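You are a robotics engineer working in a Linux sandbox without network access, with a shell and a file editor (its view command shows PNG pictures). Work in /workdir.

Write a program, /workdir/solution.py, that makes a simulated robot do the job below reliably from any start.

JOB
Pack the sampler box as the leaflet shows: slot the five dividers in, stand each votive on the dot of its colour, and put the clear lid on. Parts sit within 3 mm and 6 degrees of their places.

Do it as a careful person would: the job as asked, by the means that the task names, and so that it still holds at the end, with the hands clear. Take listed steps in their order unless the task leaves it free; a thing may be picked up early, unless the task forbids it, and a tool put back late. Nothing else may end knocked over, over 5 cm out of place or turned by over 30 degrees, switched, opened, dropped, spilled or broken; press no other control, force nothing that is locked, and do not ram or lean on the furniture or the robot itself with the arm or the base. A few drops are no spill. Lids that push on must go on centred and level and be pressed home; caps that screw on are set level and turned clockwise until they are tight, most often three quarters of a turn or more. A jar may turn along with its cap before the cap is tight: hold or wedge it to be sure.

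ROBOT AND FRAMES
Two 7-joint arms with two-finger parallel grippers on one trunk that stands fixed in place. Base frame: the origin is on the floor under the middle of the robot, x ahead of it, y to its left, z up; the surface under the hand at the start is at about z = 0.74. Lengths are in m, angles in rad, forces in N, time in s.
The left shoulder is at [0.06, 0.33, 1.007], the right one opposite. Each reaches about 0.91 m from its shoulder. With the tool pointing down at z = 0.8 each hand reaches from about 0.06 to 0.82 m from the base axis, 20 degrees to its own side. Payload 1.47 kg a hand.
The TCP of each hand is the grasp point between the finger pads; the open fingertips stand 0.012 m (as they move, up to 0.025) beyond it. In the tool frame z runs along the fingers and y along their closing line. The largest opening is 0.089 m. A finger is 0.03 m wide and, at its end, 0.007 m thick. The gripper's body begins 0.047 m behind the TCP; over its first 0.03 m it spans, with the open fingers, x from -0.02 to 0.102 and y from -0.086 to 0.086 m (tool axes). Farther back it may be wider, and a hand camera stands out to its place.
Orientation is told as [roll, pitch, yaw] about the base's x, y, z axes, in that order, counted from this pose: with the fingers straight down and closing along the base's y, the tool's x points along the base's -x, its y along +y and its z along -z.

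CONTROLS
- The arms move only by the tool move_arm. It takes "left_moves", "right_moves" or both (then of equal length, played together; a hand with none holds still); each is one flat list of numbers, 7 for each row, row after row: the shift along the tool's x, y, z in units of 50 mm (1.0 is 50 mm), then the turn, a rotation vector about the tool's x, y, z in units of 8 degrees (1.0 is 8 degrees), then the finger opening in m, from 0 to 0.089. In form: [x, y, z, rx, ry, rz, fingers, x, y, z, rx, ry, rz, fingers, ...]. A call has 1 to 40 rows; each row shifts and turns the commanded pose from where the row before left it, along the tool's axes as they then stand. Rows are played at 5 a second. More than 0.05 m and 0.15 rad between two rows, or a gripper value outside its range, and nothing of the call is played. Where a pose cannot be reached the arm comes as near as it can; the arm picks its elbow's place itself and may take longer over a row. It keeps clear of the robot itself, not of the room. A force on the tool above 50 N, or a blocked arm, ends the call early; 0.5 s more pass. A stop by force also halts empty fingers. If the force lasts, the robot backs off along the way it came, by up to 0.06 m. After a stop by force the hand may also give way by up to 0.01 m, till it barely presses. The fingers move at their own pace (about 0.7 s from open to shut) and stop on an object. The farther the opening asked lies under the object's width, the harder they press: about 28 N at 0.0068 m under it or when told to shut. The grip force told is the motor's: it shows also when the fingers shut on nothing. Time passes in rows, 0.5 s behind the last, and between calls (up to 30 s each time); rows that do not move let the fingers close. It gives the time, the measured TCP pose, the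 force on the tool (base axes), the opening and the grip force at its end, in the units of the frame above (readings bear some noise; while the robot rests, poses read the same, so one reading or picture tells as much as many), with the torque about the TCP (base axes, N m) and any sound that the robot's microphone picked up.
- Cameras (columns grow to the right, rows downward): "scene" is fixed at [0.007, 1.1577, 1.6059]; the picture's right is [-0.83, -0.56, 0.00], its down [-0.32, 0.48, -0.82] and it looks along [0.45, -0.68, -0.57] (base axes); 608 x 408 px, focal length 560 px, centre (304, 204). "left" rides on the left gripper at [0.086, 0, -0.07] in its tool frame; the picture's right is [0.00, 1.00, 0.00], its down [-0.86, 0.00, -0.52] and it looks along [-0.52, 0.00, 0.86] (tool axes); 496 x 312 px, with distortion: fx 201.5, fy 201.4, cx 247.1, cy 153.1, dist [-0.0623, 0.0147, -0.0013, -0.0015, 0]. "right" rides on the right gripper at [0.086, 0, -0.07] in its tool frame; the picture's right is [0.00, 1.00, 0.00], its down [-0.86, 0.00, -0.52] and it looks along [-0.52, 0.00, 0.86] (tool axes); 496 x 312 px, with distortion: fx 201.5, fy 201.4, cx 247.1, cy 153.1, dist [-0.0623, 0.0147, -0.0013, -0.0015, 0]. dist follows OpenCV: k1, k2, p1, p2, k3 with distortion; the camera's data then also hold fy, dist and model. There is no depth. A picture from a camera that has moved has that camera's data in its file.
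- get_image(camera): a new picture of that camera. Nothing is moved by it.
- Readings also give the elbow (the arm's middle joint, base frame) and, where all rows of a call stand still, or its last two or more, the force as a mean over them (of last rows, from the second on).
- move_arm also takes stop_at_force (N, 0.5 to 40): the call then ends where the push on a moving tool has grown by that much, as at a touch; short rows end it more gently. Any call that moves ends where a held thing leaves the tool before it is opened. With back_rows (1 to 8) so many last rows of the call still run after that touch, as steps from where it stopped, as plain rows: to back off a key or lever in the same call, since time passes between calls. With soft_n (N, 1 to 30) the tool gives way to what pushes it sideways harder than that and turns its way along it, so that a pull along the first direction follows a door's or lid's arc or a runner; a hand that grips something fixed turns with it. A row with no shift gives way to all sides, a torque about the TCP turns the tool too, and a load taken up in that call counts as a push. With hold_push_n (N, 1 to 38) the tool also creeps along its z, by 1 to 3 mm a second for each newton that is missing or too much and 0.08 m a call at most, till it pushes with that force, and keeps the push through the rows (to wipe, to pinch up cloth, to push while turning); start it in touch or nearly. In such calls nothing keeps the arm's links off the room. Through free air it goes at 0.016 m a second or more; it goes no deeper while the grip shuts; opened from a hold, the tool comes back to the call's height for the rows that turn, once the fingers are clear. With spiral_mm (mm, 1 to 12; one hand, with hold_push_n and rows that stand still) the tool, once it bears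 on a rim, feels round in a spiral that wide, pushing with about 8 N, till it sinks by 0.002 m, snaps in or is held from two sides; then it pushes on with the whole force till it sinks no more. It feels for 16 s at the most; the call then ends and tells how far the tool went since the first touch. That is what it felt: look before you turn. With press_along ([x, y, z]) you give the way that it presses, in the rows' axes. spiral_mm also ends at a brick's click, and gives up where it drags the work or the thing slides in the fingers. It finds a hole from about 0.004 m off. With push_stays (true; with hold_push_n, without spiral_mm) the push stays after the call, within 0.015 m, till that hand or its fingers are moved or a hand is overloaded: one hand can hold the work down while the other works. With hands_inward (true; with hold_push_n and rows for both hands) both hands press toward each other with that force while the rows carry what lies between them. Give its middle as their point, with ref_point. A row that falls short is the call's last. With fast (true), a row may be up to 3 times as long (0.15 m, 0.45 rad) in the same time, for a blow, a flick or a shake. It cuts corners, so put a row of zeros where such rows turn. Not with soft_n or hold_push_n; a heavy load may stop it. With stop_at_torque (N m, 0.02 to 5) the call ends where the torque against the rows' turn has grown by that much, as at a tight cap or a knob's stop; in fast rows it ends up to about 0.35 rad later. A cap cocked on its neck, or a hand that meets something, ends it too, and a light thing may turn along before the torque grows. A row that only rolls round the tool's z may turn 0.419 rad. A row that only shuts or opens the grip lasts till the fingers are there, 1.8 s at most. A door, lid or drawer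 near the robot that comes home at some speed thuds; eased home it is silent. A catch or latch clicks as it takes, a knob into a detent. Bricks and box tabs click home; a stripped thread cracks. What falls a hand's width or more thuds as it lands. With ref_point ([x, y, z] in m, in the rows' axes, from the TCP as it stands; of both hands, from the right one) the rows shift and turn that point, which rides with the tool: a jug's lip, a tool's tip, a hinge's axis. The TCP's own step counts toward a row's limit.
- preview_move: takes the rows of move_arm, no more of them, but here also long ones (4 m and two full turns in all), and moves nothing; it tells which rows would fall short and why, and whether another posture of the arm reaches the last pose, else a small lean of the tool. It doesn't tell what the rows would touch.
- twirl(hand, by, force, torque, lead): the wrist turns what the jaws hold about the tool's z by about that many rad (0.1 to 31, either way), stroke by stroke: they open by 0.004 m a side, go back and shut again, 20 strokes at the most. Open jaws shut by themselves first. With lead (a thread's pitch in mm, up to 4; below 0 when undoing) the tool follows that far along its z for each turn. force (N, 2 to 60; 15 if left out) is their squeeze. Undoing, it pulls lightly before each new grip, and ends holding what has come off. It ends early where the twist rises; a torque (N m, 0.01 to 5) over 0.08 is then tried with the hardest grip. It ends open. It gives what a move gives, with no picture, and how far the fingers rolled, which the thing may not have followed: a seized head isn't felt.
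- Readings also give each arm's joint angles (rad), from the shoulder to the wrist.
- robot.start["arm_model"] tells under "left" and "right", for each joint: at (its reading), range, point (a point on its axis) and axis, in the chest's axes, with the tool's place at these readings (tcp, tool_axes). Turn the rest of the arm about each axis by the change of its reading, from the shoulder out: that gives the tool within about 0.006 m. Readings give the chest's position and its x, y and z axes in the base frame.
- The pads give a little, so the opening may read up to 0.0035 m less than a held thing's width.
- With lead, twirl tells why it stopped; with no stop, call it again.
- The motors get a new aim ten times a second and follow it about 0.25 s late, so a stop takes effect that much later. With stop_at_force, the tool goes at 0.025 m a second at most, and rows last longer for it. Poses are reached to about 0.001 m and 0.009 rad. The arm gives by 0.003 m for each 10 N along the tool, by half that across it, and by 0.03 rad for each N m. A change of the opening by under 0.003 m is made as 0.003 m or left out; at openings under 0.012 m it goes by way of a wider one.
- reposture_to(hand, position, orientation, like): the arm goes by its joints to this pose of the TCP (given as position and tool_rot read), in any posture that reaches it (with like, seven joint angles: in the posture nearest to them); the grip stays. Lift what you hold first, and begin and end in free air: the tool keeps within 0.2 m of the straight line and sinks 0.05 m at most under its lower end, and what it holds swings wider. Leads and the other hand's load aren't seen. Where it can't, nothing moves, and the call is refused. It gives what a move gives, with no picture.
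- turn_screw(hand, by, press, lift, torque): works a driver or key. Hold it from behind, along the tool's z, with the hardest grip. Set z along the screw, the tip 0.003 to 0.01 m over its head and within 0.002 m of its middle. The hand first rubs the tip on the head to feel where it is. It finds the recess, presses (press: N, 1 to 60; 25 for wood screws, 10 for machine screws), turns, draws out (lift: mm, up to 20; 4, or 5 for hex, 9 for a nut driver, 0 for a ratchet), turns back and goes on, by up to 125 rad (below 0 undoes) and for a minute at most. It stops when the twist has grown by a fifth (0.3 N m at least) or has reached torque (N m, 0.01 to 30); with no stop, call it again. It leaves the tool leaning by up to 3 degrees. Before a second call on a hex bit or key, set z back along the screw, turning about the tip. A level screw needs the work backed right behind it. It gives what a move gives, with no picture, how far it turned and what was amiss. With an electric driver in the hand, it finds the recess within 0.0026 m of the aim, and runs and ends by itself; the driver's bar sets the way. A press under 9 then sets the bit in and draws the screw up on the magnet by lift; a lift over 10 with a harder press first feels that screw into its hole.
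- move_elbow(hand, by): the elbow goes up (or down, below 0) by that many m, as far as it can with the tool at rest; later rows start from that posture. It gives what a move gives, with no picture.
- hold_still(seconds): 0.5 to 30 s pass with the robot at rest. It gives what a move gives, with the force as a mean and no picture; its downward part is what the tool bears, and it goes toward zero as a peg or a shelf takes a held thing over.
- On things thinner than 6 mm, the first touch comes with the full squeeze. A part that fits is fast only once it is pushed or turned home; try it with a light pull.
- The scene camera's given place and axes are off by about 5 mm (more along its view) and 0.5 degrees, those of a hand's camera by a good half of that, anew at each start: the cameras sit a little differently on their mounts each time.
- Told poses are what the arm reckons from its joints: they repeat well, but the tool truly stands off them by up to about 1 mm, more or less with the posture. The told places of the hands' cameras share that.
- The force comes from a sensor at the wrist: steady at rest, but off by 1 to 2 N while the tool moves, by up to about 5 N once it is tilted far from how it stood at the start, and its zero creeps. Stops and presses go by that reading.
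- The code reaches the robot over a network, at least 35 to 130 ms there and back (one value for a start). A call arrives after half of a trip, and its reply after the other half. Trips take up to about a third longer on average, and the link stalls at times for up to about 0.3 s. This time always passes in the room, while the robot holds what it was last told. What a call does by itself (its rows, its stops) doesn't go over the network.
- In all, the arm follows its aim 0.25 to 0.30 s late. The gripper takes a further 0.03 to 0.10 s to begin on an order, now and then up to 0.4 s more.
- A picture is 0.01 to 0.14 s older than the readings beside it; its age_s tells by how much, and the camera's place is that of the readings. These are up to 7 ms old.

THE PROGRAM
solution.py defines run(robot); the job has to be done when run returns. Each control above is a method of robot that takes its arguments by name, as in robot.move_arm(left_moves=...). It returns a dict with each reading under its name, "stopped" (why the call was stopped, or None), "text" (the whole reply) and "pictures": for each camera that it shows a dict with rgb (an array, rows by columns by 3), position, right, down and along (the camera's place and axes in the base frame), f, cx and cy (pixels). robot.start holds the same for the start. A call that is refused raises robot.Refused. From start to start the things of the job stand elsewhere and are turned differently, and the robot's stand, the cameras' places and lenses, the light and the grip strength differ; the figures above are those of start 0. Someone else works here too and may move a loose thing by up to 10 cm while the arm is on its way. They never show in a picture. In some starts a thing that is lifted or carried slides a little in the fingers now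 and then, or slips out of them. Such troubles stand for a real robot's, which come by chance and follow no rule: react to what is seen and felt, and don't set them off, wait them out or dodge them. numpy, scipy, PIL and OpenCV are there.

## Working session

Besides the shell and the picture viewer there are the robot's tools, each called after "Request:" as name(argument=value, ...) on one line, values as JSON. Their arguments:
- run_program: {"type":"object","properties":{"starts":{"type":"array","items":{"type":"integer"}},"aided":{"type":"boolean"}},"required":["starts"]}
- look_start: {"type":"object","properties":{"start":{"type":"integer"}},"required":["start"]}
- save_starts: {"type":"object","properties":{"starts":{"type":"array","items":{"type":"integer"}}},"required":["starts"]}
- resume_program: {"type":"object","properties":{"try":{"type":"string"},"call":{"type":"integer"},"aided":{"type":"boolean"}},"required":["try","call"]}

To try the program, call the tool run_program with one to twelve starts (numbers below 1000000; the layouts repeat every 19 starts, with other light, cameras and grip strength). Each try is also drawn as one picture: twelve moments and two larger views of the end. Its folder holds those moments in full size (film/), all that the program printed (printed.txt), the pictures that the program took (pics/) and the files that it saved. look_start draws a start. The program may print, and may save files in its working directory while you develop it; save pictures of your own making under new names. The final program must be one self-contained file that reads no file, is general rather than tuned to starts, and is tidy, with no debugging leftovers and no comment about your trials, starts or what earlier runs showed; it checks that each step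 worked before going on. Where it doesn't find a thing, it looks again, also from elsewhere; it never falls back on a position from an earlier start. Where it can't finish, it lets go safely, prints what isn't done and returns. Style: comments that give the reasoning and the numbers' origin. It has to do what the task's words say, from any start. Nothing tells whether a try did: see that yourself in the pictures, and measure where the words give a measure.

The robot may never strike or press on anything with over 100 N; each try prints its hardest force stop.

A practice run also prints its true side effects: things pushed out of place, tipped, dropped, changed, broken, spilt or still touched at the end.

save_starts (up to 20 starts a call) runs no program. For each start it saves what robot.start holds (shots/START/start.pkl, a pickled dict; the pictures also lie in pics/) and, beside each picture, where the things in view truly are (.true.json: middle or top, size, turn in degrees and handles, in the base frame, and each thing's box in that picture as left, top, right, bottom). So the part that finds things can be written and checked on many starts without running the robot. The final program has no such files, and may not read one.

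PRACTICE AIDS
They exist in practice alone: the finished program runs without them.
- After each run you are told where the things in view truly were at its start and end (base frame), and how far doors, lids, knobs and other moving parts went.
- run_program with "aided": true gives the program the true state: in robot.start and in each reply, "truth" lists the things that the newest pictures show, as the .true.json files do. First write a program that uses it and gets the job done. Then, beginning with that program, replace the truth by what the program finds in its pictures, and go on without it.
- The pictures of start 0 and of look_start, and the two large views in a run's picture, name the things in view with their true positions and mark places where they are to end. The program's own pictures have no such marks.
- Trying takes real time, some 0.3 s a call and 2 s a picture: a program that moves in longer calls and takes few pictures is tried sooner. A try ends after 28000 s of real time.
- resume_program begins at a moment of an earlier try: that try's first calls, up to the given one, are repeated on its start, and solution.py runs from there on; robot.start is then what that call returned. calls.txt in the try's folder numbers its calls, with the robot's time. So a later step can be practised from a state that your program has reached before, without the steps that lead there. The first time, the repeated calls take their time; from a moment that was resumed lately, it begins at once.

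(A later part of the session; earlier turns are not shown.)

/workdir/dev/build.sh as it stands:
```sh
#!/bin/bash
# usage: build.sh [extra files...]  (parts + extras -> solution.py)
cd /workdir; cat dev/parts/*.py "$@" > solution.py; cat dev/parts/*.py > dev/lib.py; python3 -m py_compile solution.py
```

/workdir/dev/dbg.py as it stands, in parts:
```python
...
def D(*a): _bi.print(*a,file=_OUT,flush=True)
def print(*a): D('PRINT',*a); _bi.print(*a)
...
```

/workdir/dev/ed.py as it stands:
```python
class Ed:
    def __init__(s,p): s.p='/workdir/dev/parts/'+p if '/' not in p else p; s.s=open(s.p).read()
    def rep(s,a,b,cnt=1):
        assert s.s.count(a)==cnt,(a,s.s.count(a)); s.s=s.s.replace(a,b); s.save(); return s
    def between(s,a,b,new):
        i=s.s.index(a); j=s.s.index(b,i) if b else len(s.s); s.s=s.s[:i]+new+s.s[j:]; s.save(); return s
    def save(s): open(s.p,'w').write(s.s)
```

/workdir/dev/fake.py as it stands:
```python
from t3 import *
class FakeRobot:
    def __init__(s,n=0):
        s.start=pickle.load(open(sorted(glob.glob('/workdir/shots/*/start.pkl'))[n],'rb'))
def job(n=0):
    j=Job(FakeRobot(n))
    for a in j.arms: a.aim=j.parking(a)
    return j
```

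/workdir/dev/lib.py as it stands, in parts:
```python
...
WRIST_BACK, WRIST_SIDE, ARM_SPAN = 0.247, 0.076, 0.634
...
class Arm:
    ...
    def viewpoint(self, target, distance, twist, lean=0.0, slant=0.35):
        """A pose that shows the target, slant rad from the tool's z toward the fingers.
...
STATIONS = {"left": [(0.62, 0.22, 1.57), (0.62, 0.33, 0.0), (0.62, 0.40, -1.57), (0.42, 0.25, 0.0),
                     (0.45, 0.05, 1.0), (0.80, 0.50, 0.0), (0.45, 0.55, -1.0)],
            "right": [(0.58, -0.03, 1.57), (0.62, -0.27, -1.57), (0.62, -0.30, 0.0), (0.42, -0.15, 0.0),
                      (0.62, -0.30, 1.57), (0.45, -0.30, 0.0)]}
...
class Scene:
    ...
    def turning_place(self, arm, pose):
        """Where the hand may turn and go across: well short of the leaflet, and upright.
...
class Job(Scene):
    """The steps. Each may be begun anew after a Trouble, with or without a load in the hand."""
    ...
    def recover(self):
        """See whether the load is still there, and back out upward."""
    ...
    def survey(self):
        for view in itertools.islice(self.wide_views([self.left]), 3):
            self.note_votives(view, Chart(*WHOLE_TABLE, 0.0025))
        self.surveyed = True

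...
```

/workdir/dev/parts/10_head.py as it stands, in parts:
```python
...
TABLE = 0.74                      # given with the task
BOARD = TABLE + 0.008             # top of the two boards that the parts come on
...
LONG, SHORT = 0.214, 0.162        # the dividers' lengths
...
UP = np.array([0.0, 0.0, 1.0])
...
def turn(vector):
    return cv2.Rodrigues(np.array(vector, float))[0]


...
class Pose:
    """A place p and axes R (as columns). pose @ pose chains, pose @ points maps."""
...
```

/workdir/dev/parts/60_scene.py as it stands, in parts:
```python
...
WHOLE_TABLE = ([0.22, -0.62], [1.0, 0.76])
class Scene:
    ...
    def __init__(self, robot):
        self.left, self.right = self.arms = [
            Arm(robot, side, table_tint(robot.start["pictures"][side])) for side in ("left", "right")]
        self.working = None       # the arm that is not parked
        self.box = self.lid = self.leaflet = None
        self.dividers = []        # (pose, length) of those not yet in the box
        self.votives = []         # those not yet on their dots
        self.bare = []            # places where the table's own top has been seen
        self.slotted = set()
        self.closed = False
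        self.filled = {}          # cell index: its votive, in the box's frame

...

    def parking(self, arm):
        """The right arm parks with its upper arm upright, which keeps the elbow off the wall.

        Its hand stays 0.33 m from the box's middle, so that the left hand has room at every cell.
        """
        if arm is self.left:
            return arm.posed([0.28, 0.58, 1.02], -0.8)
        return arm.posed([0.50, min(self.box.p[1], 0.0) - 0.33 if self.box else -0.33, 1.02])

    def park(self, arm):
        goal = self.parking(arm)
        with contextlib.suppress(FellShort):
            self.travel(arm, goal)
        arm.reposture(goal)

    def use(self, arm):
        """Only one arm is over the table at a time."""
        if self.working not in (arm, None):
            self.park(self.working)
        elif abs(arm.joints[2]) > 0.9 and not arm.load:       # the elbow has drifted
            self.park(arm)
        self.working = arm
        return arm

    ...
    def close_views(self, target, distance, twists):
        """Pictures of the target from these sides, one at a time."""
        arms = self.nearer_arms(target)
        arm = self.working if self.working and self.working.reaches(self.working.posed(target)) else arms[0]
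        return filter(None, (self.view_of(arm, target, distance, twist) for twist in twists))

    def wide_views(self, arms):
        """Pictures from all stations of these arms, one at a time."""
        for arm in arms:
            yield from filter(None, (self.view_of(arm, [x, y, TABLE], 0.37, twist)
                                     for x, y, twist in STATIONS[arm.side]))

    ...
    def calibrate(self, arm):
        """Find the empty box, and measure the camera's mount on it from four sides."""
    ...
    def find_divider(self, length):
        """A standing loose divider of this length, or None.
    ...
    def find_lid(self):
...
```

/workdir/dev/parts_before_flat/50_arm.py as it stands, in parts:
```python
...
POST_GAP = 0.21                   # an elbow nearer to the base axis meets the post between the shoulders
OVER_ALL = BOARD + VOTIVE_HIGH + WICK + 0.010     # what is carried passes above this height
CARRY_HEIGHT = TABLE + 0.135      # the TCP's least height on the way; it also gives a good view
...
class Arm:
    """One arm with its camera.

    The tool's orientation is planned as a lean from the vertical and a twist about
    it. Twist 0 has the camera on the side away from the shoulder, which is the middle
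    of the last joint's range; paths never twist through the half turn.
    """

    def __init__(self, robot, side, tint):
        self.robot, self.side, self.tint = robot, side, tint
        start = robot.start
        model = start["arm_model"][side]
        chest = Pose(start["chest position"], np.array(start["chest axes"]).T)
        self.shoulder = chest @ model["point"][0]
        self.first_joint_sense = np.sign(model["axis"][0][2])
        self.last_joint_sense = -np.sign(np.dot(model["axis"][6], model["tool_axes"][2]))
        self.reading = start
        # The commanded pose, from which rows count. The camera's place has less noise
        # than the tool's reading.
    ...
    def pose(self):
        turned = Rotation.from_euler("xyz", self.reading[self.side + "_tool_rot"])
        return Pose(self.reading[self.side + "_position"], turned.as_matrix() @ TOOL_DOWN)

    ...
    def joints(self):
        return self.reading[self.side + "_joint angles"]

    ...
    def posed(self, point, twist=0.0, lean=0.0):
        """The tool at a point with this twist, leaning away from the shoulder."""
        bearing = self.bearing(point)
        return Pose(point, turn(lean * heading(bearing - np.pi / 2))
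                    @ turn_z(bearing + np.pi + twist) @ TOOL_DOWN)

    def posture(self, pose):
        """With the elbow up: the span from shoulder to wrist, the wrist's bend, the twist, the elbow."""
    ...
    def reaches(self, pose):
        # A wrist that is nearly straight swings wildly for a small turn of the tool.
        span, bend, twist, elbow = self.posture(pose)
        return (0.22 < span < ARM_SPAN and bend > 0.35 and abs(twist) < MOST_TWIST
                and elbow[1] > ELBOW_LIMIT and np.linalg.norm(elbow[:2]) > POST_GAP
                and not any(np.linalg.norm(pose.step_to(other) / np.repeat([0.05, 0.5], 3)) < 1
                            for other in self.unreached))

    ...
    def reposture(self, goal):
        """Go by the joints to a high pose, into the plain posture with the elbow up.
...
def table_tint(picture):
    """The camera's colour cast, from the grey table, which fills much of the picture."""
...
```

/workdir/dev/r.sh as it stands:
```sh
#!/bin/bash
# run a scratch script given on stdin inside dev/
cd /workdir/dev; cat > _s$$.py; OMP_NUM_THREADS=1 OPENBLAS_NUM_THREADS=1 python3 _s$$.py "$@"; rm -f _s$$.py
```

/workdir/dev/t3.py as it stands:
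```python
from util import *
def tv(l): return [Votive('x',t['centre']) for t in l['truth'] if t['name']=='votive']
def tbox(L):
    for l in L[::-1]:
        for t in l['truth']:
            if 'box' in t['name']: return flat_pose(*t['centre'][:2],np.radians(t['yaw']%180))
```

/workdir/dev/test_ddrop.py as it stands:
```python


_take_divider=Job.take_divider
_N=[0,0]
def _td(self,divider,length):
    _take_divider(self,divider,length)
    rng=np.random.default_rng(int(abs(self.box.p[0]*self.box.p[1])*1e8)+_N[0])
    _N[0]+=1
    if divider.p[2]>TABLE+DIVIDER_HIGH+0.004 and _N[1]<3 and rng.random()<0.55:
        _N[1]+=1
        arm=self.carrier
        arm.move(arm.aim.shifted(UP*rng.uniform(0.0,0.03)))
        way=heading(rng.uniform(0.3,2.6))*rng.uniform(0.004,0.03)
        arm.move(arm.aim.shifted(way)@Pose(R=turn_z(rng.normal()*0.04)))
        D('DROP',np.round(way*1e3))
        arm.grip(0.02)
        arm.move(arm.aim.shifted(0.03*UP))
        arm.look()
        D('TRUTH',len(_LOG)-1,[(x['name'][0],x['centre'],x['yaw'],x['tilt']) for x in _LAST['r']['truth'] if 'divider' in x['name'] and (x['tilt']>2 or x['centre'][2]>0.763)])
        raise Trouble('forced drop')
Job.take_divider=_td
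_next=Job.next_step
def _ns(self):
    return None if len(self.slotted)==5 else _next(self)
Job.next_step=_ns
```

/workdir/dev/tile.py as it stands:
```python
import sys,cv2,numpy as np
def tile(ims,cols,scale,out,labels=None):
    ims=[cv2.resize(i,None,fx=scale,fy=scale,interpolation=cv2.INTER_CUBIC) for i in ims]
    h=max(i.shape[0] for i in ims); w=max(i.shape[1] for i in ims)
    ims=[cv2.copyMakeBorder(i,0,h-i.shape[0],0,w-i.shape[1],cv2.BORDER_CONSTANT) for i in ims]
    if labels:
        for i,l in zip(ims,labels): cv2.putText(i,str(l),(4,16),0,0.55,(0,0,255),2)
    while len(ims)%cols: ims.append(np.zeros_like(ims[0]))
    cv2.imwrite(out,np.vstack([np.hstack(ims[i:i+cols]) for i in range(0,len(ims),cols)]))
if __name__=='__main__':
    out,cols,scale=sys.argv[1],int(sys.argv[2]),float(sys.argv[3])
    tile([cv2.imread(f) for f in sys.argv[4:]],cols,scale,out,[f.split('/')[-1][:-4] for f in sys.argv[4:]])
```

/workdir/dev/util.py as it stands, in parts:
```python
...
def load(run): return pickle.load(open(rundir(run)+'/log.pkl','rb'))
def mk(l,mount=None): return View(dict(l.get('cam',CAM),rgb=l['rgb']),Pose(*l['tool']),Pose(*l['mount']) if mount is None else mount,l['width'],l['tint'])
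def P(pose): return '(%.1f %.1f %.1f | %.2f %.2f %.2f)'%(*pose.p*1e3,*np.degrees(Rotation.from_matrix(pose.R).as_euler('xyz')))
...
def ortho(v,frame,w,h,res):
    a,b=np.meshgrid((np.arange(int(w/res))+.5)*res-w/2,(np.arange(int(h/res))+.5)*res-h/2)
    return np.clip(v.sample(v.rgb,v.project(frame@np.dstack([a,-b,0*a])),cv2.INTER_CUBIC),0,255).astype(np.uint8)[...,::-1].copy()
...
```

View /workdir/runs/030_start0/film.png

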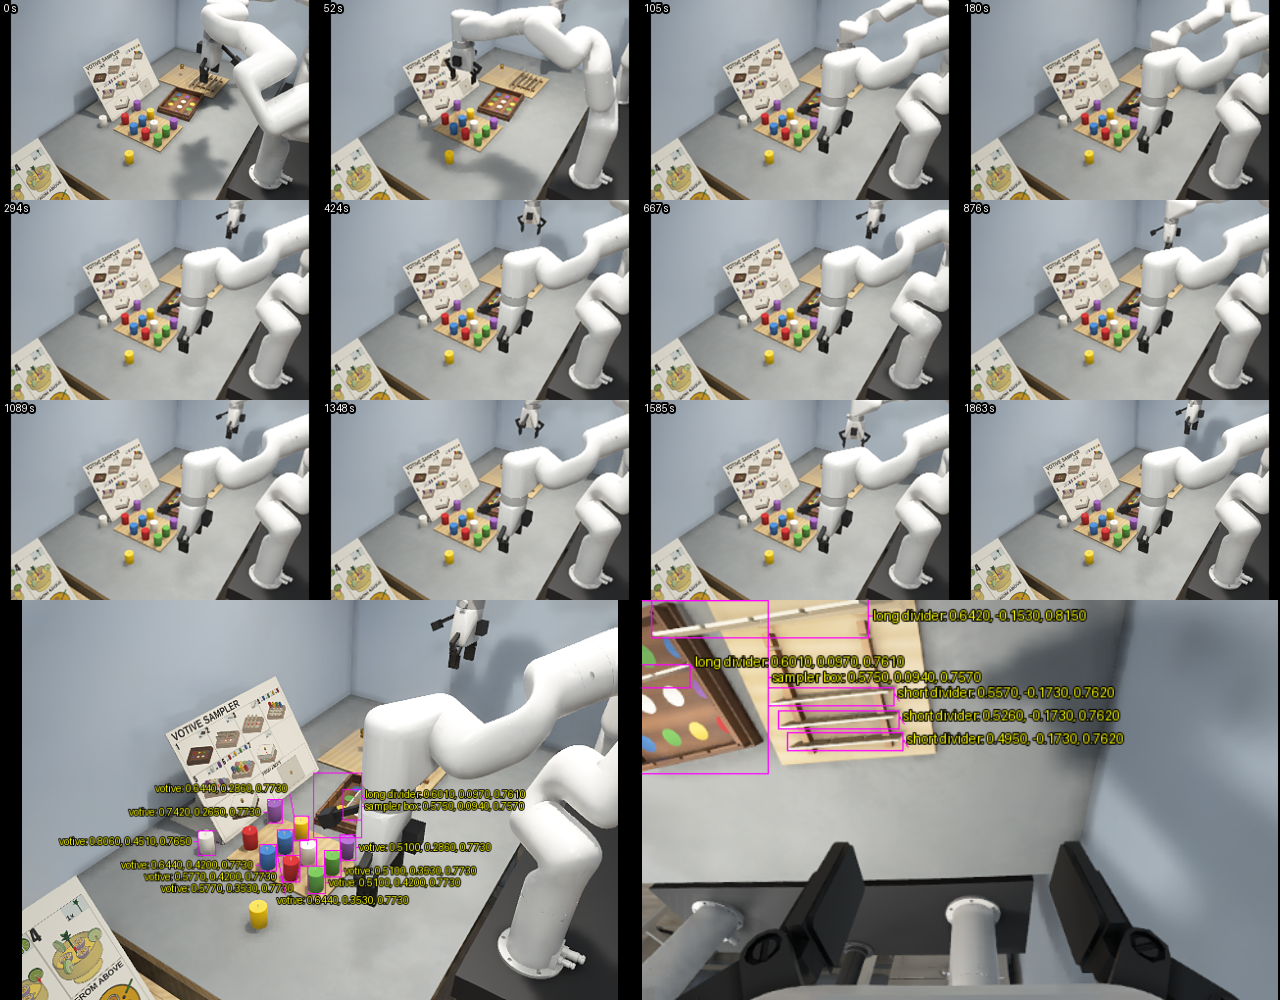

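```bash
cd /workdir/dev; f=../runs/030_start0/dbg.txt; n=$(grep -n -m1 '76 N' $f | cut -d: -f1); sed -n "$((n-9)),$((n+3))p" $f | grep -v '  stand\|^divider' | sed 's/miss=[^F]*//' | cut -c1-210; echo; n=$(grep -n -m1 '54 N' $f | cut -d: -f1); sed -n "$((n-22)),$((n+4))p" $f | grep -v '  stand\|^divider' | sed 's/miss=[^F]*//' | cut -c1-210; echo; f=../runs/030_start1/dbg.txt; n=$(grep -n -m1 'met something' $f | cut -d: -f1); sed -n "$((n-5)),$((n))p" $f | cut -c1-200
```

```text
  mv r n=14 t=379.8 p=[558.6, 2.2, 1015.7] F=[-0.1, 0.3, 0.5] w=0.0888/0 el=[0.22, -0.26, 1.25] q=[0.3, 0.5, 0.4, 1.3, -0.2, 1.4, -1.4] as=0.03  
  [pic 57 right view_of/<genexpr>/wide_views t=380 cpu=51]
fallen (242.4 -265.0 760.0 | 0.00 0.00 81.30) 0.114 (218.7 -211.7 782.4 | 32.66 4.43 -94.71) sup 0.45 n 24
  mv r n=32 t=387.5 p=[626.4, -308.5, 1016.2] F=[-0.3, 0.4, 0.3] w=0.0888/0 el=[0.2, -0.31, 1.27] q=[0.2, 0.3, -0.2, 1.5, 0.1, 1.3, 1.5] as=0.01  
  [pic 58 right view_of/<genexpr>/wide_views t=388 cpu=51]
  mv r n=17 t=391.7 p=[659.6, -295.7, 1015.6] F=[-0.2, 0.3, 0.3] w=0.0888/0 el=[0.23, -0.32, 1.25] q=[0.0, 0.4, 0.0, 1.3, -0.0, 1.4, 0.0] as=0.00  
  [pic 59 right view_of/<genexpr>/wide_views t=392 cpu=52]
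  mv r n=13 t=395.0 p=[453.8, -131.8, 1015.9] F=[-0.1, 0.1, 0.0] w=0.0888/0 el=[0.07, -0.32, 1.3] q=[0.2, -0.1, 0.2, 2.0, 0.0, 1.2, -0.0] as=0.01  
  [pic 60 right view_of/<genexpr>/wide_views t=395 cpu=52]
  mv r n=18 t=398.4 p=[371.3, -468.5, 943.4] F=[-0.8, 6.4, 0.8] w=0.0883/2 el=[-0.01, -0.32, 1.29] q=[-0.2, -0.4, -0.1, 2.5, -0.2, 1.0, 0.2] as=0.02 stopped in row 14 (right hand): the force on the tool passed 
PRINT slot in divider 2: the right arm: stopped in row 14 (right hand): the force on the tool passed its limit at 76 N (the readings are from after the stop); the commanded pose is now the measured one
  mv r n=2 t=400.1 p=[371.6, -468.9, 944.1] F=[0.9, 2.4, -0.4] w=0.0883/0 el=[-0.02, -0.32, 1.3] q=[-0.2, -0.4, -0.1, 2.5, -0.2, 1.0, 0.2] as=0.02  
  mv r n=26 t=405.8 p=[556.1, 0.5, 1032.0] F=[0.1, 0.0, 0.0] w=0.0888/0 el=[0.21, -0.25, 1.26] q=[0.4, 0.4, 0.2, 1.3, -0.1, 1.4, -1.5] as=0.02  

  mv r n=11 t=498.8 p=[499.9, -330.5, 1019.4] F=[-0.1, 0.4, 0.5] w=0.0888/0 el=[0.08, -0.33, 1.3] q=[0.1, -0.1, -0.1, 2.0, -0.0, 1.2, 0.0] as=0.00  
  mv l n=18 t=504.0 p=[629.1, 258.4, 1018.2] F=[-0.1, -0.4, -0.7] w=0.0888/0 el=[0.22, 0.37, 1.26] q=[-0.4, 0.4, 0.7, 1.5, -0.3, 1.4, 1.7] as=0.06  
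  [pic 79 left view_of/<genexpr>/wide_views t=504 cpu=76]
  elbow left [0.21 0.34 1.26] [-0.3  0.4  0.5  1.5 -0.2  1.4  1.6] aside 0.03 505.7 (-1.1 -0.5 0.8 | 0.11 0.28 0.02)
  mv l n=16 t=509.5 p=[660.8, 327.0, 1018.7] F=[-0.1, 0.0, -0.4] w=0.0888/0 el=[0.24, 0.38, 1.24] q=[-0.4, 0.5, 0.6, 1.3, -0.3, 1.4, 0.2] as=0.05  
  [pic 80 left view_of/<genexpr>/wide_views t=510 cpu=77]
  mv l n=17 t=514.2 p=[622.2, 357.4, 1019.3] F=[-0.1, -0.1, -0.4] w=0.0888/0 el=[0.2, 0.4, 1.26] q=[-0.7, 0.4, 0.9, 1.5, -0.3, 1.4, -1.3] as=0.07  
  [pic 81 left view_of/<genexpr>/wide_views t=514 cpu=77]
  elbow left [0.2  0.39 1.27] [-0.6  0.4  0.7  1.5 -0.3  1.4 -1.3] aside 0.05 516.0 (0.6 0.7 0.2 | 0.08 -0.20 0.12)
  mv l n=6 t=517.9 p=[558.7, 311.9, 1018.3] F=[-0.2, -0.1, -0.5] w=0.0888/0 el=[0.13, 0.34, 1.29] q=[-0.6, 0.1, 0.7, 1.8, -0.1, 1.3, -0.9] as=0.01  
  mv l n=9 t=520.3 p=[460.4, 238.5, 1019.5] F=[-0.1, -0.1, -0.5] w=0.0888/0 el=[0.04, 0.27, 1.3] q=[-0.6, -0.3, 0.7, 2.1, 0.2, 1.3, -0.2] as=0.06  
  [pic 82 left view_of/<genexpr>/wide_views t=520 cpu=78]
  mv l n=11 t=523.6 p=[490.0, 63.2, 1019.2] F=[-0.2, -0.1, -0.5] w=0.0888/0 el=[0.15, 0.33, 1.29] q=[-0.5, 0.2, 1.1, 1.8, -0.2, 1.3, 1.1] as=0.04  
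  [pic 83 left view_of/<genexpr>/wide_views t=524 cpu=79]
  mv l n=20 t=529.0 p=[280.0, 580.1, 1019.2] F=[0.1, -0.2, -0.5] w=0.0888/0 el=[-0.01, 0.27, 1.29] q=[-0.8, -0.5, -0.0, 2.4, -0.0, 1.3, -0.8] as=0.01  
  mv l n=26 t=535.6 p=[507.4, -170.8, 970.6] F=[-0.1, 0.1, -0.7] w=0.0888/0 el=[0.26, 0.19, 1.18] q=[0.5, 0.8, 0.7, 1.0, -0.5, 1.4, -1.3] as=0.06  
  [pic 84 left view_of/<genexpr>/note_dividers t=536 cpu=80]
  elbow left [0.23 0.17 1.19] [ 0.7  0.7  0.2  1.  -0.2  1.4 -1.5] aside 0.02 537.0 (-4.4 -0.7 -2.6 | 0.20 0.16 -0.33)
  mv l n=18 t=540.0 p=[496.0, -191.1, 981.1] F=[-4.8, 1.1, -3.8] w=0.0888/0 el=[0.2, 0.16, 1.21] q=[0.8, 0.6, 0.1, 1.1, -0.1, 1.2, -0.5] as=0.01 stopped in row 13 (right hand): the force on the tool passed its 
PRINT slot in divider 2: the left arm: stopped in row 13 (right hand): the force on the tool passed its limit at 54 N (the readings are from after the stop) (hand on the other arm); the commanded pose is now th
  mv l n=2 t=541.0 p=[494.4, -191.9, 982.6] F=[-5.9, 0.9, -2.2] w=0.0888/0 el=[0.2, 0.16, 1.21] q=[0.8, 0.7, 0.1, 1.1, -0.1, 1.2, -0.5] as=0.01  
  mv l n=27 t=547.0 p=[264.6, 576.2, 1025.0] F=[0.0, -0.3, -0.5] w=0.0888/0 el=[-0.1, 0.36, 1.26] q=[0.0, -0.7, -0.7, 2.3, -0.4, 1.4, -0.4] as=0.15  
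  mv r n=21 t=553.5 p=[601.2, -17.2, 1043.9] F=[-0.3, 0.1, 0.4] w=0.0888/0 el=[0.25, -0.25, 1.23] q=[0.3, 0.6, 0.3, 1.1, -0.1, 1.5, -1.4] as=0.02  

  mv r n=20 t=226.2 p=[637.1, -337.7, 853.2] miss=[-0.4, 0.1, 0.3] [0.2, -0.0, -0.1] F=[0.0, 0.2, 0.3] w=0.0076/0 el=[0.24, -0.28, 1.24] q=[0.4, 0.5, -0.4, 1.7, 0.0, 0.9, 1.6] as=0.04  
  [pic 34 right take_divider/_td/slot_divider t=226 cpu=29]
rack (637.0 -315.6 787.9 | -0.00 -0.25 89.15) sup 0.84 n 108
  mv r n=3 t=227.6 p=[636.7, -312.8, 844.3] miss=[-0.4, 0.4, 0.2] [0.2, -0.0, -0.2] F=[-0.1, -0.4, 0.0] w=0.0076/0 el=[0.24, -0.27, 1.24] q=[0.4, 0.5, -0.4, 1.7, 0.0, 0.9, 1.6] as=0.04  
  mv r n=10 t=229.4 p=[637.5, -312.4, 828.1] miss=[3.6, -0.4, -28.3] [0.4, -0.2, -0.2] F=[-0.8, -0.2, 1.2] w=0.0076/0 el=[0.25, -0.27, 1.23] q=[0.4, 0.6, -0.4, 1.8, 0.0, 0.9, 1.6] as=0.04 stopped in r
PRINT slot in divider 1: the fingers met something on the way down
```

```bash
cd /workdir/dev; ./r.sh <<'E'
import re,glob,numpy as np
for f in sorted(glob.glob('/workdir/runs/02[457]_start*/dbg.txt')):
    t=open(f).read()
    r=np.array([eval(x) for x in re.findall(r'mv r .*? p=(\[.*?\])',t)]); l=np.array([eval(x) for x in re.findall(r'mv l .*? p=(\[.*?\])',t)])
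    box=re.search(r'mount right .*?\((\S+) (\S+)',t)
    by=float(box.group(2))
    print(f.split('/')[3], 'box y',by,'R y',r[:,1].min(),r[:,1].max(),'L y',l[:,1].min(),l[:,1].max(),'L-park %.0f'%(l[:,1].min()-(min(by,0)-330)))
from fake import *
from util import *
j=job()
for a in j.arms:
    for x,y,tw in STATIONS[a.side]:
        for ch in (0.0,0.4,-0.4,0.8,-0.8):
            p=a.viewpoint(np.array([x,y,TABLE]),0.37,tw+ch)
            if p: break
        print(a.side,(x,y,tw),ch,P(p),'wrist',np.round(p.p-WRIST_BACK*p.R[:,2],2),'turning',P(j.turning_place(a,p)))
E
```

```text
024_start22 box y -91.1 R y -421.8 4.9 L y -174.7 580.8 L-park 246
024_start34 box y -137.3 R y -467.7 149.9 L y -186.8 723.9 L-park 280
024_start58 box y -28.0 R y -358.4 284.3 L y -107.4 580.5 L-park 251
024_start59 box y -46.3 R y -376.7 268.2 L y -102.0 580.5 L-park 274
024_start62 box y 108.6 R y -330.2 282.9 L y 27.9 580.7 L-park 358
024_start64 box y 33.8 R y -330.7 315.7 L y -24.1 580.1 L-park 306
025_start0 box y 94.9 R y -330.7 147.7 L y 11.0 580.7 L-park 341
025_start4 box y 57.1 R y -330.2 314.6 L y -55.9 580.7 L-park 274
025_start6 box y 34.7 R y -330.3 285.5 L y -49.9 580.5 L-park 280
027_start103 box y -45.5 R y -374.8 7.2 L y -131.4 580.1 L-park 244
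027_start104 box y -54.9 R y -386.3 6.5 L y -50.2 580.9 L-park 335
027_start105 box y -131.4 R y -460.0 5.2 L y -186.4 580.0 L-park 275
027_start106 box y -56.0 R y -386.9 201.1 L y -136.8 580.3 L-park 249
027_start107 box y -87.6 R y -418.0 86.8 L y -148.7 581.1 L-park 269
027_start108 box y 58.5 R y -330.5 84.2 L y -14.9 580.1 L-park 315
027_start109 box y -98.6 R y -428.9 84.4 L y -182.0 580.0 L-park 247
027_start111 box y -118.6 R y -448.2 218.9 L y -163.3 581.5 L-park 285
027_start112 box y -36.5 R y -366.3 148.4 L y -81.3 580.7 L-park 285
027_start113 box y -57.8 R y -389.2 151.7 L y -111.4 581.0 L-park 276
left (0.62, 0.22, 1.57) 0.0 (627.8 259.8 1017.8 | 180.00 0.00 78.85) wrist [0.63 0.26 1.26] turning (627.8 259.8 1017.8 | 180.00 0.00 78.85)
left (0.62, 0.33, 0.0) 0.0 (660.6 330.0 1017.8 | 180.00 0.00 -0.00) wrist [0.66 0.33 1.26] turning (660.6 330.0 1017.8 | 180.00 0.00 -0.00)
left (0.62, 0.4, -1.57) 0.0 (625.1 359.7 1017.8 | 180.00 0.00 -82.83) wrist [0.63 0.36 1.26] turning (625.1 359.7 1017.8 | 180.00 0.00 -82.83)
left (0.42, 0.25, 0.0) 0.0 (459.6 241.2 1017.8 | 180.00 0.00 -12.52) wrist [0.46 0.24 1.26] turning (459.6 241.2 1017.8 | 180.00 0.00 -12.52)
left (0.45, 0.05, 1.0) 0.0 (487.7 65.0 1017.8 | 180.00 0.00 21.63) wrist [0.49 0.06 1.26] turning (487.7 65.0 1017.8 | 180.00 0.00 21.63)
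left (0.8, 0.5, 0.0) 0.0 (757.8 490.3 1017.4 | 180.00 -17.19 12.93) wrist [0.69 0.47 1.25] turning (757.8 490.3 1017.4 | 180.00 -17.19 12.93)
left (0.45, 0.55, -1.0) 0.0 (485.9 531.0 1017.8 | 180.00 0.00 -27.88) wrist [0.49 0.53 1.26] turning (485.9 531.0 1017.8 | 180.00 0.00 -27.88)
right (0.58, -0.03, 1.57) 0.0 (559.8 5.2 1017.8 | 180.00 0.00 119.93) wrist [0.56 0.01 1.26] turning (559.8 5.2 1017.8 | 180.00 0.00 119.93)
right (0.62, -0.27, -1.57) 0.0 (624.4 -310.3 1017.8 | 180.00 0.00 -83.84) wrist [ 0.62 -0.31  1.26] turning (624.4 -310.3 1017.8 | 180.00 0.00 -83.84)
right (0.62, -0.3, 0.0) 0.0 (660.5 -297.8 1017.8 | 180.00 0.00 3.07) wrist [ 0.66 -0.3   1.26] turning (660.5 -297.8 1017.8 | 180.00 0.00 3.07)
right (0.42, -0.15, 0.0) 0.0 (456.3 -131.9 1017.8 | 180.00 0.00 26.55) wrist [ 0.46 -0.13  1.26] turning (456.3 -131.9 1017.8 | 180.00 0.00 26.55)
right (0.62, -0.3, 1.57) 0.0 (617.9 -259.5 1017.8 | 180.00 0.00 93.02) wrist [ 0.62 -0.26  1.26] turning (617.9 -259.5 1017.8 | 180.00 0.00 93.02)
right (0.45, -0.3, 0.0) 0.0 (490.5 -296.9 1017.8 | 180.00 0.00 4.40) wrist [ 0.49 -0.3   1.26] turning (490.5 -296.9 1017.8 | 180.00 0.00 4.40)
```

```bash
cd /workdir/dev; ./r.sh <<'E'
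from util import *
import re
seen={}
for f in sorted(glob.glob('/workdir/runs/02[0-7]_start*/log.pkl'))[::-1]+sorted(glob.glob('/workdir/runs/01[7-9]_start*/log.pkl')):
    n=int(re.search(r'start(\d+)',f).group(1))
    if n%19 in seen: continue
    L=pickle.load(open(f,'rb'))
    c=[l for l in L if l['side']=='right' and 'wide' in l['tag'] and abs(l['tool'][0][1]+0.31)<0.02]
    c=c or [l for l in L if l['side']=='right' and l['tool'][0][1]<-0.15 and l['tool'][0][2]>0.92]
    if not c: continue
    t=open(f.replace('log.pkl','dbg.txt')).read()
    by=float(re.search(r'mount right .*?\((\S+) (\S+)',t).group(2))
    seen[n%19]=(by,mk(c[0]),n)
ims=[]
for k,(by,v,n) in sorted(seen.items(),key=lambda kv:kv[1][0]):
    im=ortho(v,Pose([0.6,-0.55,TABLE]),0.6,0.7,0.003)
    for y in (-0.4,-0.5,-0.6,-0.7,-0.8):
        r=int((0.35-(y+0.55))/0.003); cv2.line(im,(0,r),(12,r),(0,0,255),1); cv2.putText(im,str(y),(14,r+3),0,0.3,(0,0,255))
    cv2.putText(im,f'{n} box {by:.0f}',(60,12),0,0.4,(0,255,255))
    ims.append(im)
while len(ims)%7: ims.append(ims[0]*0)
cv2.imwrite('/workdir/v/wall.png',np.vstack([np.hstack(ims[i:i+7]) for i in range(0,len(ims),7)]))
print(len(seen))
E
```

```text
19
```

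View /workdir/v/wall.png

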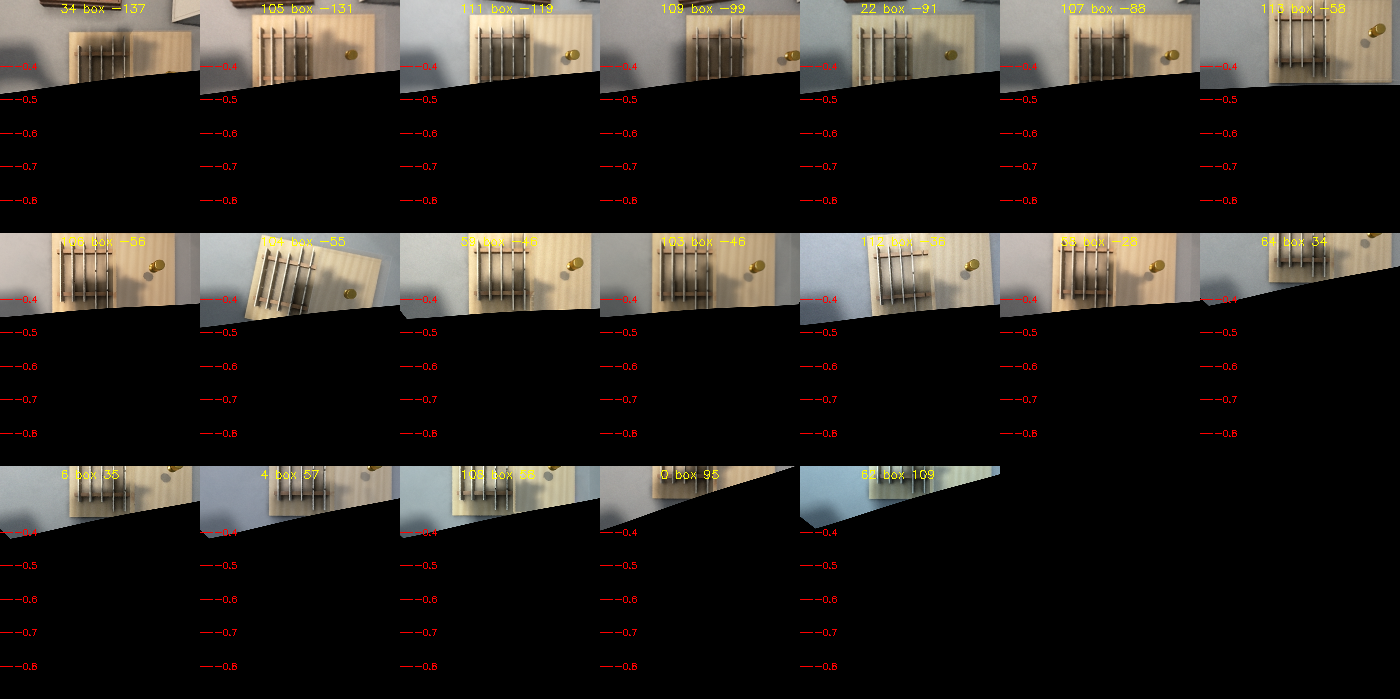

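```bash
cd /workdir/dev; ./r.sh <<'E'
from util import *
import re
seen={}
for f in sorted(glob.glob('/workdir/runs/02[0-7]_start*/log.pkl'))[::-1]+sorted(glob.glob('/workdir/runs/01[7-9]_start*/log.pkl')):
    n=int(re.search(r'start(\d+)',f).group(1))
    if n%19 in seen: continue
    L=pickle.load(open(f,'rb'))
    c=[l for l in L if l['side']=='right']
    t=open(f.replace('log.pkl','dbg.txt')).read()
    m=re.search(r'mount right .*?\((\S+) (\S+)',t)
    if not m: continue
    seen[n%19]=(float(m.group(2)),mk(c[0]),n)
ims=[]
for k,(by,v,n) in sorted(seen.items(),key=lambda kv:kv[1][0]):
    im=ortho(v,Pose([0.6,-0.62,TABLE]),0.6,0.6,0.003)
    for y in (-0.4,-0.5,-0.6,-0.7,-0.8):
        r=int((0.3-(y+0.62))/0.003); cv2.line(im,(0,r),(12,r),(0,0,255),1); cv2.putText(im,str(y),(14,r+3),0,0.3,(0,0,255))
    cv2.putText(im,f'{n} box {by:.0f}',(60,190),0,0.4,(0,255,255))
    ims.append(im)
while len(ims)%7: ims.append(ims[0]*0)
cv2.imwrite('/workdir/v/wall.png',np.vstack([np.hstack(ims[i:i+7]) for i in range(0,len(ims),7)]))
print(len(seen))
E
```

```text
19
```

View /workdir/v/wall.png

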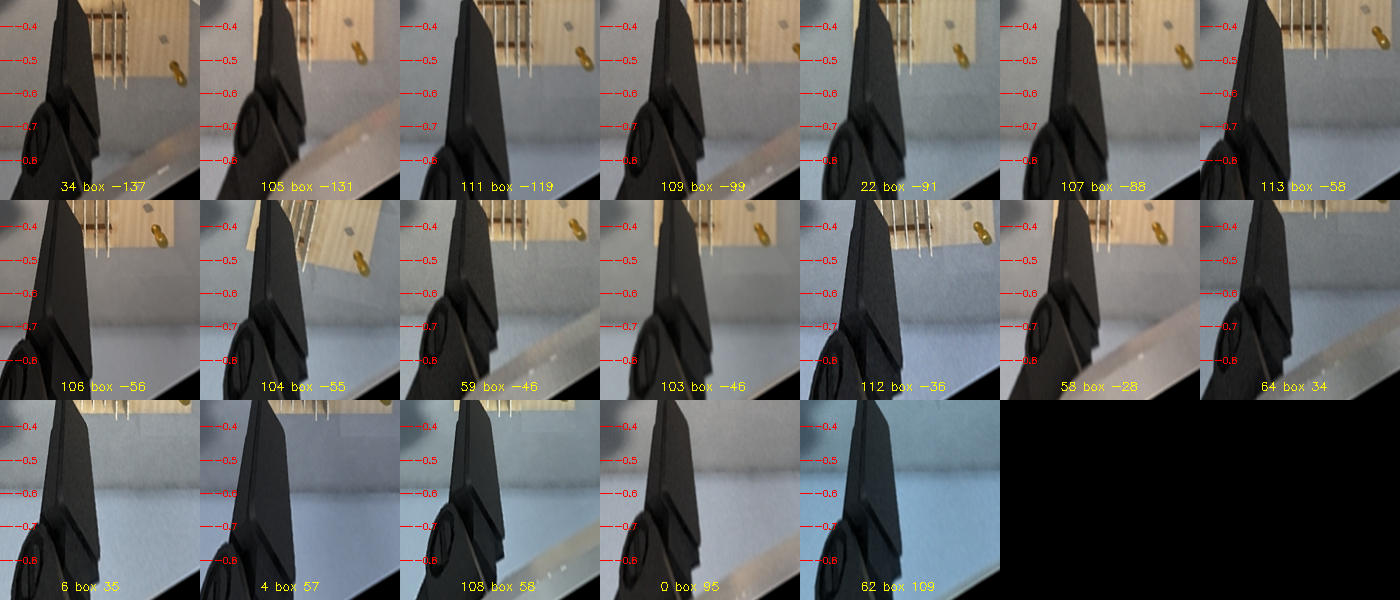

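```bash
cd /workdir/dev; for a in r l; do grep -h "  mv $a" ../runs/02[0-7]_start*/dbg.txt | grep -o ' p=\[[0-9.]*' | cut -c5- | sort -n | head -4 | xargs; done; python3 - <<'E'
from ed import Ed
e=Ed('50_arm.py')
e.rep('''    of the last joint's range; paths never twist through the half turn.
    """

    def __init__(self, robot, side, tint):
        self.robot, self.side, self.tint = robot, side, tint
''','''    of the last joint's range; paths never twist through the half turn. lane(arm) gives
    the range of y in which the hand and the wrist have to stay.
    """

    def __init__(self, robot, side, tint, lane):
        self.robot, self.side, self.tint, self.lane = robot, side, tint, lane
''')
e.rep('''        # A wrist that is nearly straight swings wildly for a small turn of the tool.
        span, bend, twist, elbow = self.posture(pose)
''','''        low, high = self.lane(self)
        if pose.p[0] < NEAREST or not all(low < y < high for y in (pose @ np.outer([0, -WRIST_BACK], UP))[:, 1]):
            return False
        # A wrist that is nearly straight swings wildly for a small turn of the tool.
        span, bend, twist, elbow = self.posture(pose)
''')
e.rep('''OVER_ALL = BOARD''','''NEAREST = 0.27                    # and so may the camera of a hand whose x is less than this
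OVER_ALL = BOARD''')
e=Ed('60_scene.py')
e.rep('''            Arm(robot, side, table_tint(robot.start["pictures"][side])) for side in ("left", "right")]''',
'''            Arm(robot, side, table_tint(robot.start["pictures"][side]), self.lane) for side in ("left", "right")]''')
e.between('    def parking(self, arm):','    def park(self','''    def parking_y(self, arm):
        """The right hand stays 0.33 m from the box's middle, so that the left has room at every cell."""
        return 0.58 if arm is self.left else min(self.box.p[1] if self.box else 0.0, 0.0) - 0.33

    def parking(self, arm):
        """The right arm parks with its upper arm upright, which keeps the elbow off the wall."""
        x, twist = (0.28, -0.8) if arm is self.left else (0.50, 0.0)
        return arm.posed([x, self.parking_y(arm), 1.02], twist)

    def lane(self, arm):
        """A hand, which reaches 0.104 m from its axis, keeps off the parked one and the wall.

        The wall stands 0.62 m from where the box is laid out; 0.1 m are allowed for a moved box.
        """
        if arm is self.left:
            return self.parking_y(self.right) + 0.22, np.inf
        return min(self.box.p[1] - 0.41 if self.box else 0.0, -0.35), self.parking_y(self.left) - 0.22

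''')
e.rep('''        if self.working not in (arm, None):
            self.park(self.working)
        elif abs(arm.joints[2]) > 0.9 and not arm.load:       # the elbow has drifted
''','''        other = self.right if arm is self.left else self.left
        if other is self.working or abs(other.aim.p[1]) < abs(self.parking_y(other)) - 0.01:
            self.park(other)
        elif abs(arm.joints[2]) > 0.9 and not arm.load:       # the elbow has drifted
''')
E
cat > test_roam.py <<'E'


def _work(self):
    for arm in self.arms:
        arm.reposture(self.parking(arm))
    self.calibrate(self.left); self.survey(); self.calibrate(self.right)
    self.find_divider(LONG); self.find_lid()
    rng=np.random.default_rng(int(abs(self.box.p[0]*self.box.p[1])*1e8))
    class V0: pass
    Arm.look=lambda s,*a: True
    list(self.wide_views([self.right,self.left]))
    n=0
    for k in range(70):
        t=np.r_[rng.uniform(*np.array(WHOLE_TABLE).T[0]),rng.uniform(*np.array(WHOLE_TABLE).T[1]),rng.uniform(0.75,0.8)]
        if k%3==0: t[1]=self.box.p[1]+rng.uniform(-0.55,-0.1)
        try:
            c=len(list(self.close_views(t,rng.choice([0.19,0.21,0.25,0.28]),rng.uniform(-2.4,2.4,2))))
            n+=c; D('target',np.round(t,2),c)
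        except Trouble as e:
            print(np.round(t,2),str(e)[:150]); self.recover()
    print('views',n)
    return None
Job.work=_work
E
./build.sh dev/dbg.py dev/test_roam.py
```

```text
319.0 326.5 333.2 338.6
267.1 270.3 277.2 277.3
```

Request:
run_program(starts=[62,34,0], aided=true)

```text
start 62: the program ran to its end; ended at 791 s after 232 calls; force stops 0; side effects: none; picture: runs/031_start62/film.png
truly, at the start (base frame, m): sampler box middle [0.546, 0.108, 0.757], turned 94.0 degrees; long divider middle [0.669, -0.173, 0.762], turned -90.0 degrees; long divider middle [0.638, -0.173, 0.762], turned -90.0 degrees; short divider middle [0.607, -0.173, 0.762], turned -90.0 degrees; short divider middle [0.576, -0.173, 0.762], turned -90.0 degrees; short divider middle [0.545, -0.173, 0.762], turned -90.0 degrees; votive middle [0.627, 0.42, 0.773], turned -90.0 degrees; votive middle [0.694, 0.286, 0.773], turned -90.0 degrees; votive middle [0.56, 0.353, 0.773], turned -90.0 degrees; votive middle [0.694, 0.42, 0.773], turned -90.0 degrees; votive middle [0.818, 0.275, 0.768], turned 21.0 degrees; votive middle [0.627, 0.353, 0.773], turned -90.0 degrees; votive middle [0.78, 0.525, 0.765], turned 152.0 degrees; votive middle [0.56, 0.286, 0.773], turned -90.0 degrees; votive middle [0.694, 0.353, 0.773], turned -90.0 degrees; votive middle [0.56, 0.42, 0.773], turned -90.0 degrees
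truly, at the end (base frame, m): sampler box middle [0.546, 0.108, 0.757], turned 94.0 degrees; long divider middle [0.669, -0.173, 0.762], turned -90.0 degrees; long divider middle [0.638, -0.173, 0.762], turned -90.0 degrees; short divider middle [0.607, -0.173, 0.762], turned -90.0 degrees; short divider middle [0.576, -0.173, 0.762], turned -90.0 degrees; short divider middle [0.545, -0.173, 0.762], turned -90.0 degrees; votive middle [0.627, 0.42, 0.773], turned -90.0 degrees; votive middle [0.694, 0.286, 0.773], turned -90.0 degrees; votive middle [0.56, 0.353, 0.773], turned -90.0 degrees; votive middle [0.694, 0.42, 0.773], turned -90.0 degrees; votive middle [0.818, 0.275, 0.768], turned 21.0 degrees; votive middle [0.627, 0.353, 0.773], turned -90.0 degrees; votive middle [0.78, 0.525, 0.765], turned 152.0 degrees; votive middle [0.56, 0.286, 0.773], turned -90.0 degrees; votive middle [0.694, 0.353, 0.773], turned -90.0 degrees; votive middle [0.56, 0.42, 0.773], turned -90.0 degrees
views 98
The box is packed and closed.

start 34: the program ran to its end; ended at 868 s after 251 calls; force stops 0; side effects: none; picture: runs/031_start34/film.png
truly, at the start (base frame, m): sampler box middle [0.552, -0.137, 0.757], turned 177.0 degrees; long divider middle [0.669, -0.423, 0.762], turned -90.0 degrees; long divider middle [0.638, -0.423, 0.762], turned -90.0 degrees; short divider middle [0.607, -0.423, 0.762], turned -90.0 degrees; short divider middle [0.576, -0.423, 0.762], turned -90.0 degrees; short divider middle [0.545, -0.423, 0.762], turned -90.0 degrees; votive middle [0.626, 0.17, 0.773], turned -90.0 degrees; votive middle [0.693, 0.036, 0.773], turned -90.0 degrees; votive middle [0.559, 0.103, 0.773], turned -90.0 degrees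; votive middle [0.693, 0.17, 0.773], turned -90.0 degrees; votive middle [0.76, 0.057, 0.773], turned 54.0 degrees; votive middle [0.626, 0.103, 0.773], turned -90.0 degrees; votive middle [0.666, 0.29, 0.765], turned 32.0 degrees; votive middle [0.559, 0.036, 0.773], turned -90.0 degrees; votive middle [0.693, 0.103, 0.773], turned -90.0 degrees; votive middle [0.559, 0.17, 0.773], turned -90.0 degrees
truly, at the end (base frame, m): sampler box middle [0.552, -0.137, 0.757], turned 177.0 degrees; long divider middle [0.669, -0.423, 0.762], turned -90.0 degrees; long divider middle [0.638, -0.423, 0.762], turned -90.0 degrees; short divider middle [0.607, -0.423, 0.762], turned -90.0 degrees; short divider middle [0.576, -0.423, 0.762], turned -90.0 degrees; short divider middle [0.545, -0.423, 0.762], turned -90.0 degrees; votive middle [0.626, 0.17, 0.773], turned -90.0 degrees; votive middle [0.693, 0.036, 0.773], turned -90.0 degrees; votive middle [0.559, 0.103, 0.773], turned -90.0 degrees; votive middle [0.693, 0.17, 0.773], turned -90.0 degrees; votive middle [0.76, 0.057, 0.773], turned 54.0 degrees; votive middle [0.626, 0.103, 0.773], turned -90.0 degrees; votive middle [0.666, 0.29, 0.765], turned 32.0 degrees; votive middle [0.559, 0.036, 0.773], turned -90.0 degrees; votive middle [0.693, 0.103, 0.773], turned -90.0 degrees; votive middle [0.559, 0.17, 0.773], turned -90.0 degrees
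views 108
The box is packed and closed.

start 0: the program ran to its end; ended at 802 s after 229 calls; force stops 0; side effects: none; picture: runs/031_start0/film.png
truly, at the start (base frame, m): sampler box middle [0.575, 0.094, 0.757], turned -83.0 degrees; long divider middle [0.619, -0.173, 0.762], turned -90.0 degrees; long divider middle [0.588, -0.173, 0.762], turned -90.0 degrees; short divider middle [0.557, -0.173, 0.762], turned -90.0 degrees; short divider middle [0.526, -0.173, 0.762], turned -90.0 degrees; short divider middle [0.495, -0.173, 0.762], turned -90.0 degrees; votive middle [0.577, 0.42, 0.773], turned -90.0 degrees; votive middle [0.644, 0.286, 0.773], turned -90.0 degrees; votive middle [0.51, 0.353, 0.773], turned -90.0 degrees; votive middle [0.644, 0.42, 0.773], turned -90.0 degrees; votive middle [0.742, 0.265, 0.773], turned -10.0 degrees; votive middle [0.577, 0.353, 0.773], turned -90.0 degrees; votive middle [0.806, 0.451, 0.765], turned 96.0 degrees; votive middle [0.51, 0.286, 0.773], turned -90.0 degrees; votive middle [0.644, 0.353, 0.773], turned -90.0 degrees; votive middle [0.51, 0.42, 0.773], turned -90.0 degrees
truly, at the end (base frame, m): sampler box middle [0.575, 0.094, 0.757], turned -83.0 degrees; long divider middle [0.619, -0.173, 0.762], turned -90.0 degrees; long divider middle [0.588, -0.173, 0.762], turned -90.0 degrees; short divider middle [0.557, -0.173, 0.762], turned -90.0 degrees; short divider middle [0.526, -0.173, 0.762], turned -90.0 degrees; short divider middle [0.495, -0.173, 0.762], turned -90.0 degrees; votive middle [0.577, 0.42, 0.773], turned -90.0 degrees; votive middle [0.644, 0.286, 0.773], turned -90.0 degrees; votive middle [0.51, 0.353, 0.773], turned -90.0 degrees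; votive middle [0.644, 0.42, 0.773], turned -90.0 degrees; votive middle [0.742, 0.265, 0.773], turned -10.0 degrees; votive middle [0.577, 0.353, 0.773], turned -90.0 degrees; votive middle [0.806, 0.451, 0.765], turned 96.0 degrees; votive middle [0.51, 0.286, 0.773], turned -90.0 degrees; votive middle [0.644, 0.353, 0.773], turned -90.0 degrees; votive middle [0.51, 0.42, 0.773], turned -90.0 degrees
views 102
The box is packed and closed.
```

```bash
cd /workdir/dev; grep -h '  stand' ../runs/03[01]_start*/dbg.txt | sed 's/([^)]*)//g' | awk '{print $3, $7}' | awk '{d=$2-$1; b=int(d*20+100.5)-100; c[b]++; if($1>0.75) n[b]++} END{for(k in c) print k/20, c[k], n[k]}' | sort -n; grep -h '^divider' ../runs/031_start*/dbg.txt | cut -c1-100; sed -i 's/way=heading(rng.uniform(0.3,2.6))\*rng.uniform(0.004,0.03)/way=heading(rng.uniform(1.1,2.9))*rng.uniform(0.006,0.04)/; s/rng.random()<0.55/rng.random()<0.6/' test_ddrop.py; ./build.sh dev/dbg.py dev/test_ddrop.py
```

```text
-0.05 8 3
0 702 664
0.05 50 12
0.1 39 6
0.15 21 8
0.2 14 7
0.25 8 1
0.3 6 
0.35 12 
0.4 1 
0.45 4 
0.5 16 
0.55 6 
divider 0.214 (618.9 -172.2 776.0 | -0.00 0.00 89.94) sup 0.97 n 244
divider 0.214 (588.0 -172.1 776.0 | 0.00 -0.00 89.99) sup 1.00 n 255
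divider 0.162 (525.9 -171.9 776.0 | 0.00 -0.00 90.07) sup 1.00 n 176
divider 0.162 (556.9 -172.1 776.0 | 0.00 0.00 90.01) sup 0.99 n 174
divider 0.162 (494.9 -172.3 776.0 | 0.00 0.00 90.03) sup 0.95 n 168
divider 0.214 (618.9 -172.2 776.0 | -0.00 0.00 89.94) sup 0.97 n 244
divider 0.214 (588.0 -172.1 776.0 | 0.00 -0.00 89.99) sup 1.00 n 255
divider 0.162 (525.9 -171.9 776.0 | 0.00 -0.00 90.07) sup 1.00 n 176
divider 0.162 (556.9 -172.1 776.0 | 0.00 0.00 90.01) sup 0.99 n 174
divider 0.162 (494.9 -172.3 776.0 | 0.00 0.00 90.03) sup 0.95 n 168
divider 0.214 (668.8 -422.8 776.0 | 0.00 -0.00 90.05) sup 1.00 n 251
divider 0.214 (637.8 -422.8 776.0 | 0.00 0.00 90.11) sup 0.98 n 246
divider 0.162 (575.6 -423.1 776.0 | 0.00 0.00 90.18) sup 1.00 n 176
divider 0.162 (544.6 -422.9 776.0 | 0.00 0.00 90.12) sup 1.00 n 176
divider 0.162 (606.7 -422.9 776.0 | 0.00 0.00 90.11) sup 1.00 n 176
divider 0.162 (575.6 -423.1 776.0 | 0.00 0.00 90.18) sup 1.00 n 176
divider 0.162 (606.7 -422.8 776.0 | 0.00 0.00 90.11) sup 1.00 n 176
divider 0.214 (668.9 -432.7 776.0 | 0.00 -0.00 90.06) sup 0.72 n 178
divider 0.162 (637.9 -454.4 776.0 | 0.00 0.00 90.10) sup 0.95 n 159
divider 0.162 (544.6 -422.9 776.0 | 0.00 0.00 90.12) sup 1.00 n 176
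divider 0.214 (668.9 -172.6 776.0 | 0.00 -0.00 90.04) sup 0.98 n 252
divider 0.214 (637.9 -172.8 776.0 | 0.00 0.00 90.06) sup 1.00 n 255
divider 0.162 (575.8 -172.9 776.0 | 0.00 -0.00 90.08) sup 1.00 n 176
divider 0.162 (606.9 -173.0 776.0 | 0.00 -0.00 90.10) sup 1.00 n 176
divider 0.162 (544.7 -172.8 776.0 | 0.00 -0.00 90.07) sup 0.98 n 173
divider 0.214 (668.9 -172.6 776.0 | 0.00 -0.00 90.04) sup 0.98 n 252
divider 0.214 (637.9 -172.8 776.0 | 0.00 0.00 90.06) sup 1.00 n 255
divider 0.162 (575.8 -172.9 776.0 | 0.00 -0.00 90.09) sup 1.00 n 176
divider 0.162 (606.9 -173.0 776.0 | 0.00 -0.00 90.10) sup 1.00 n 176
divider 0.162 (544.7 -172.8 776.0 | 0.00 -0.00 90.07) sup 0.98 n 173
```

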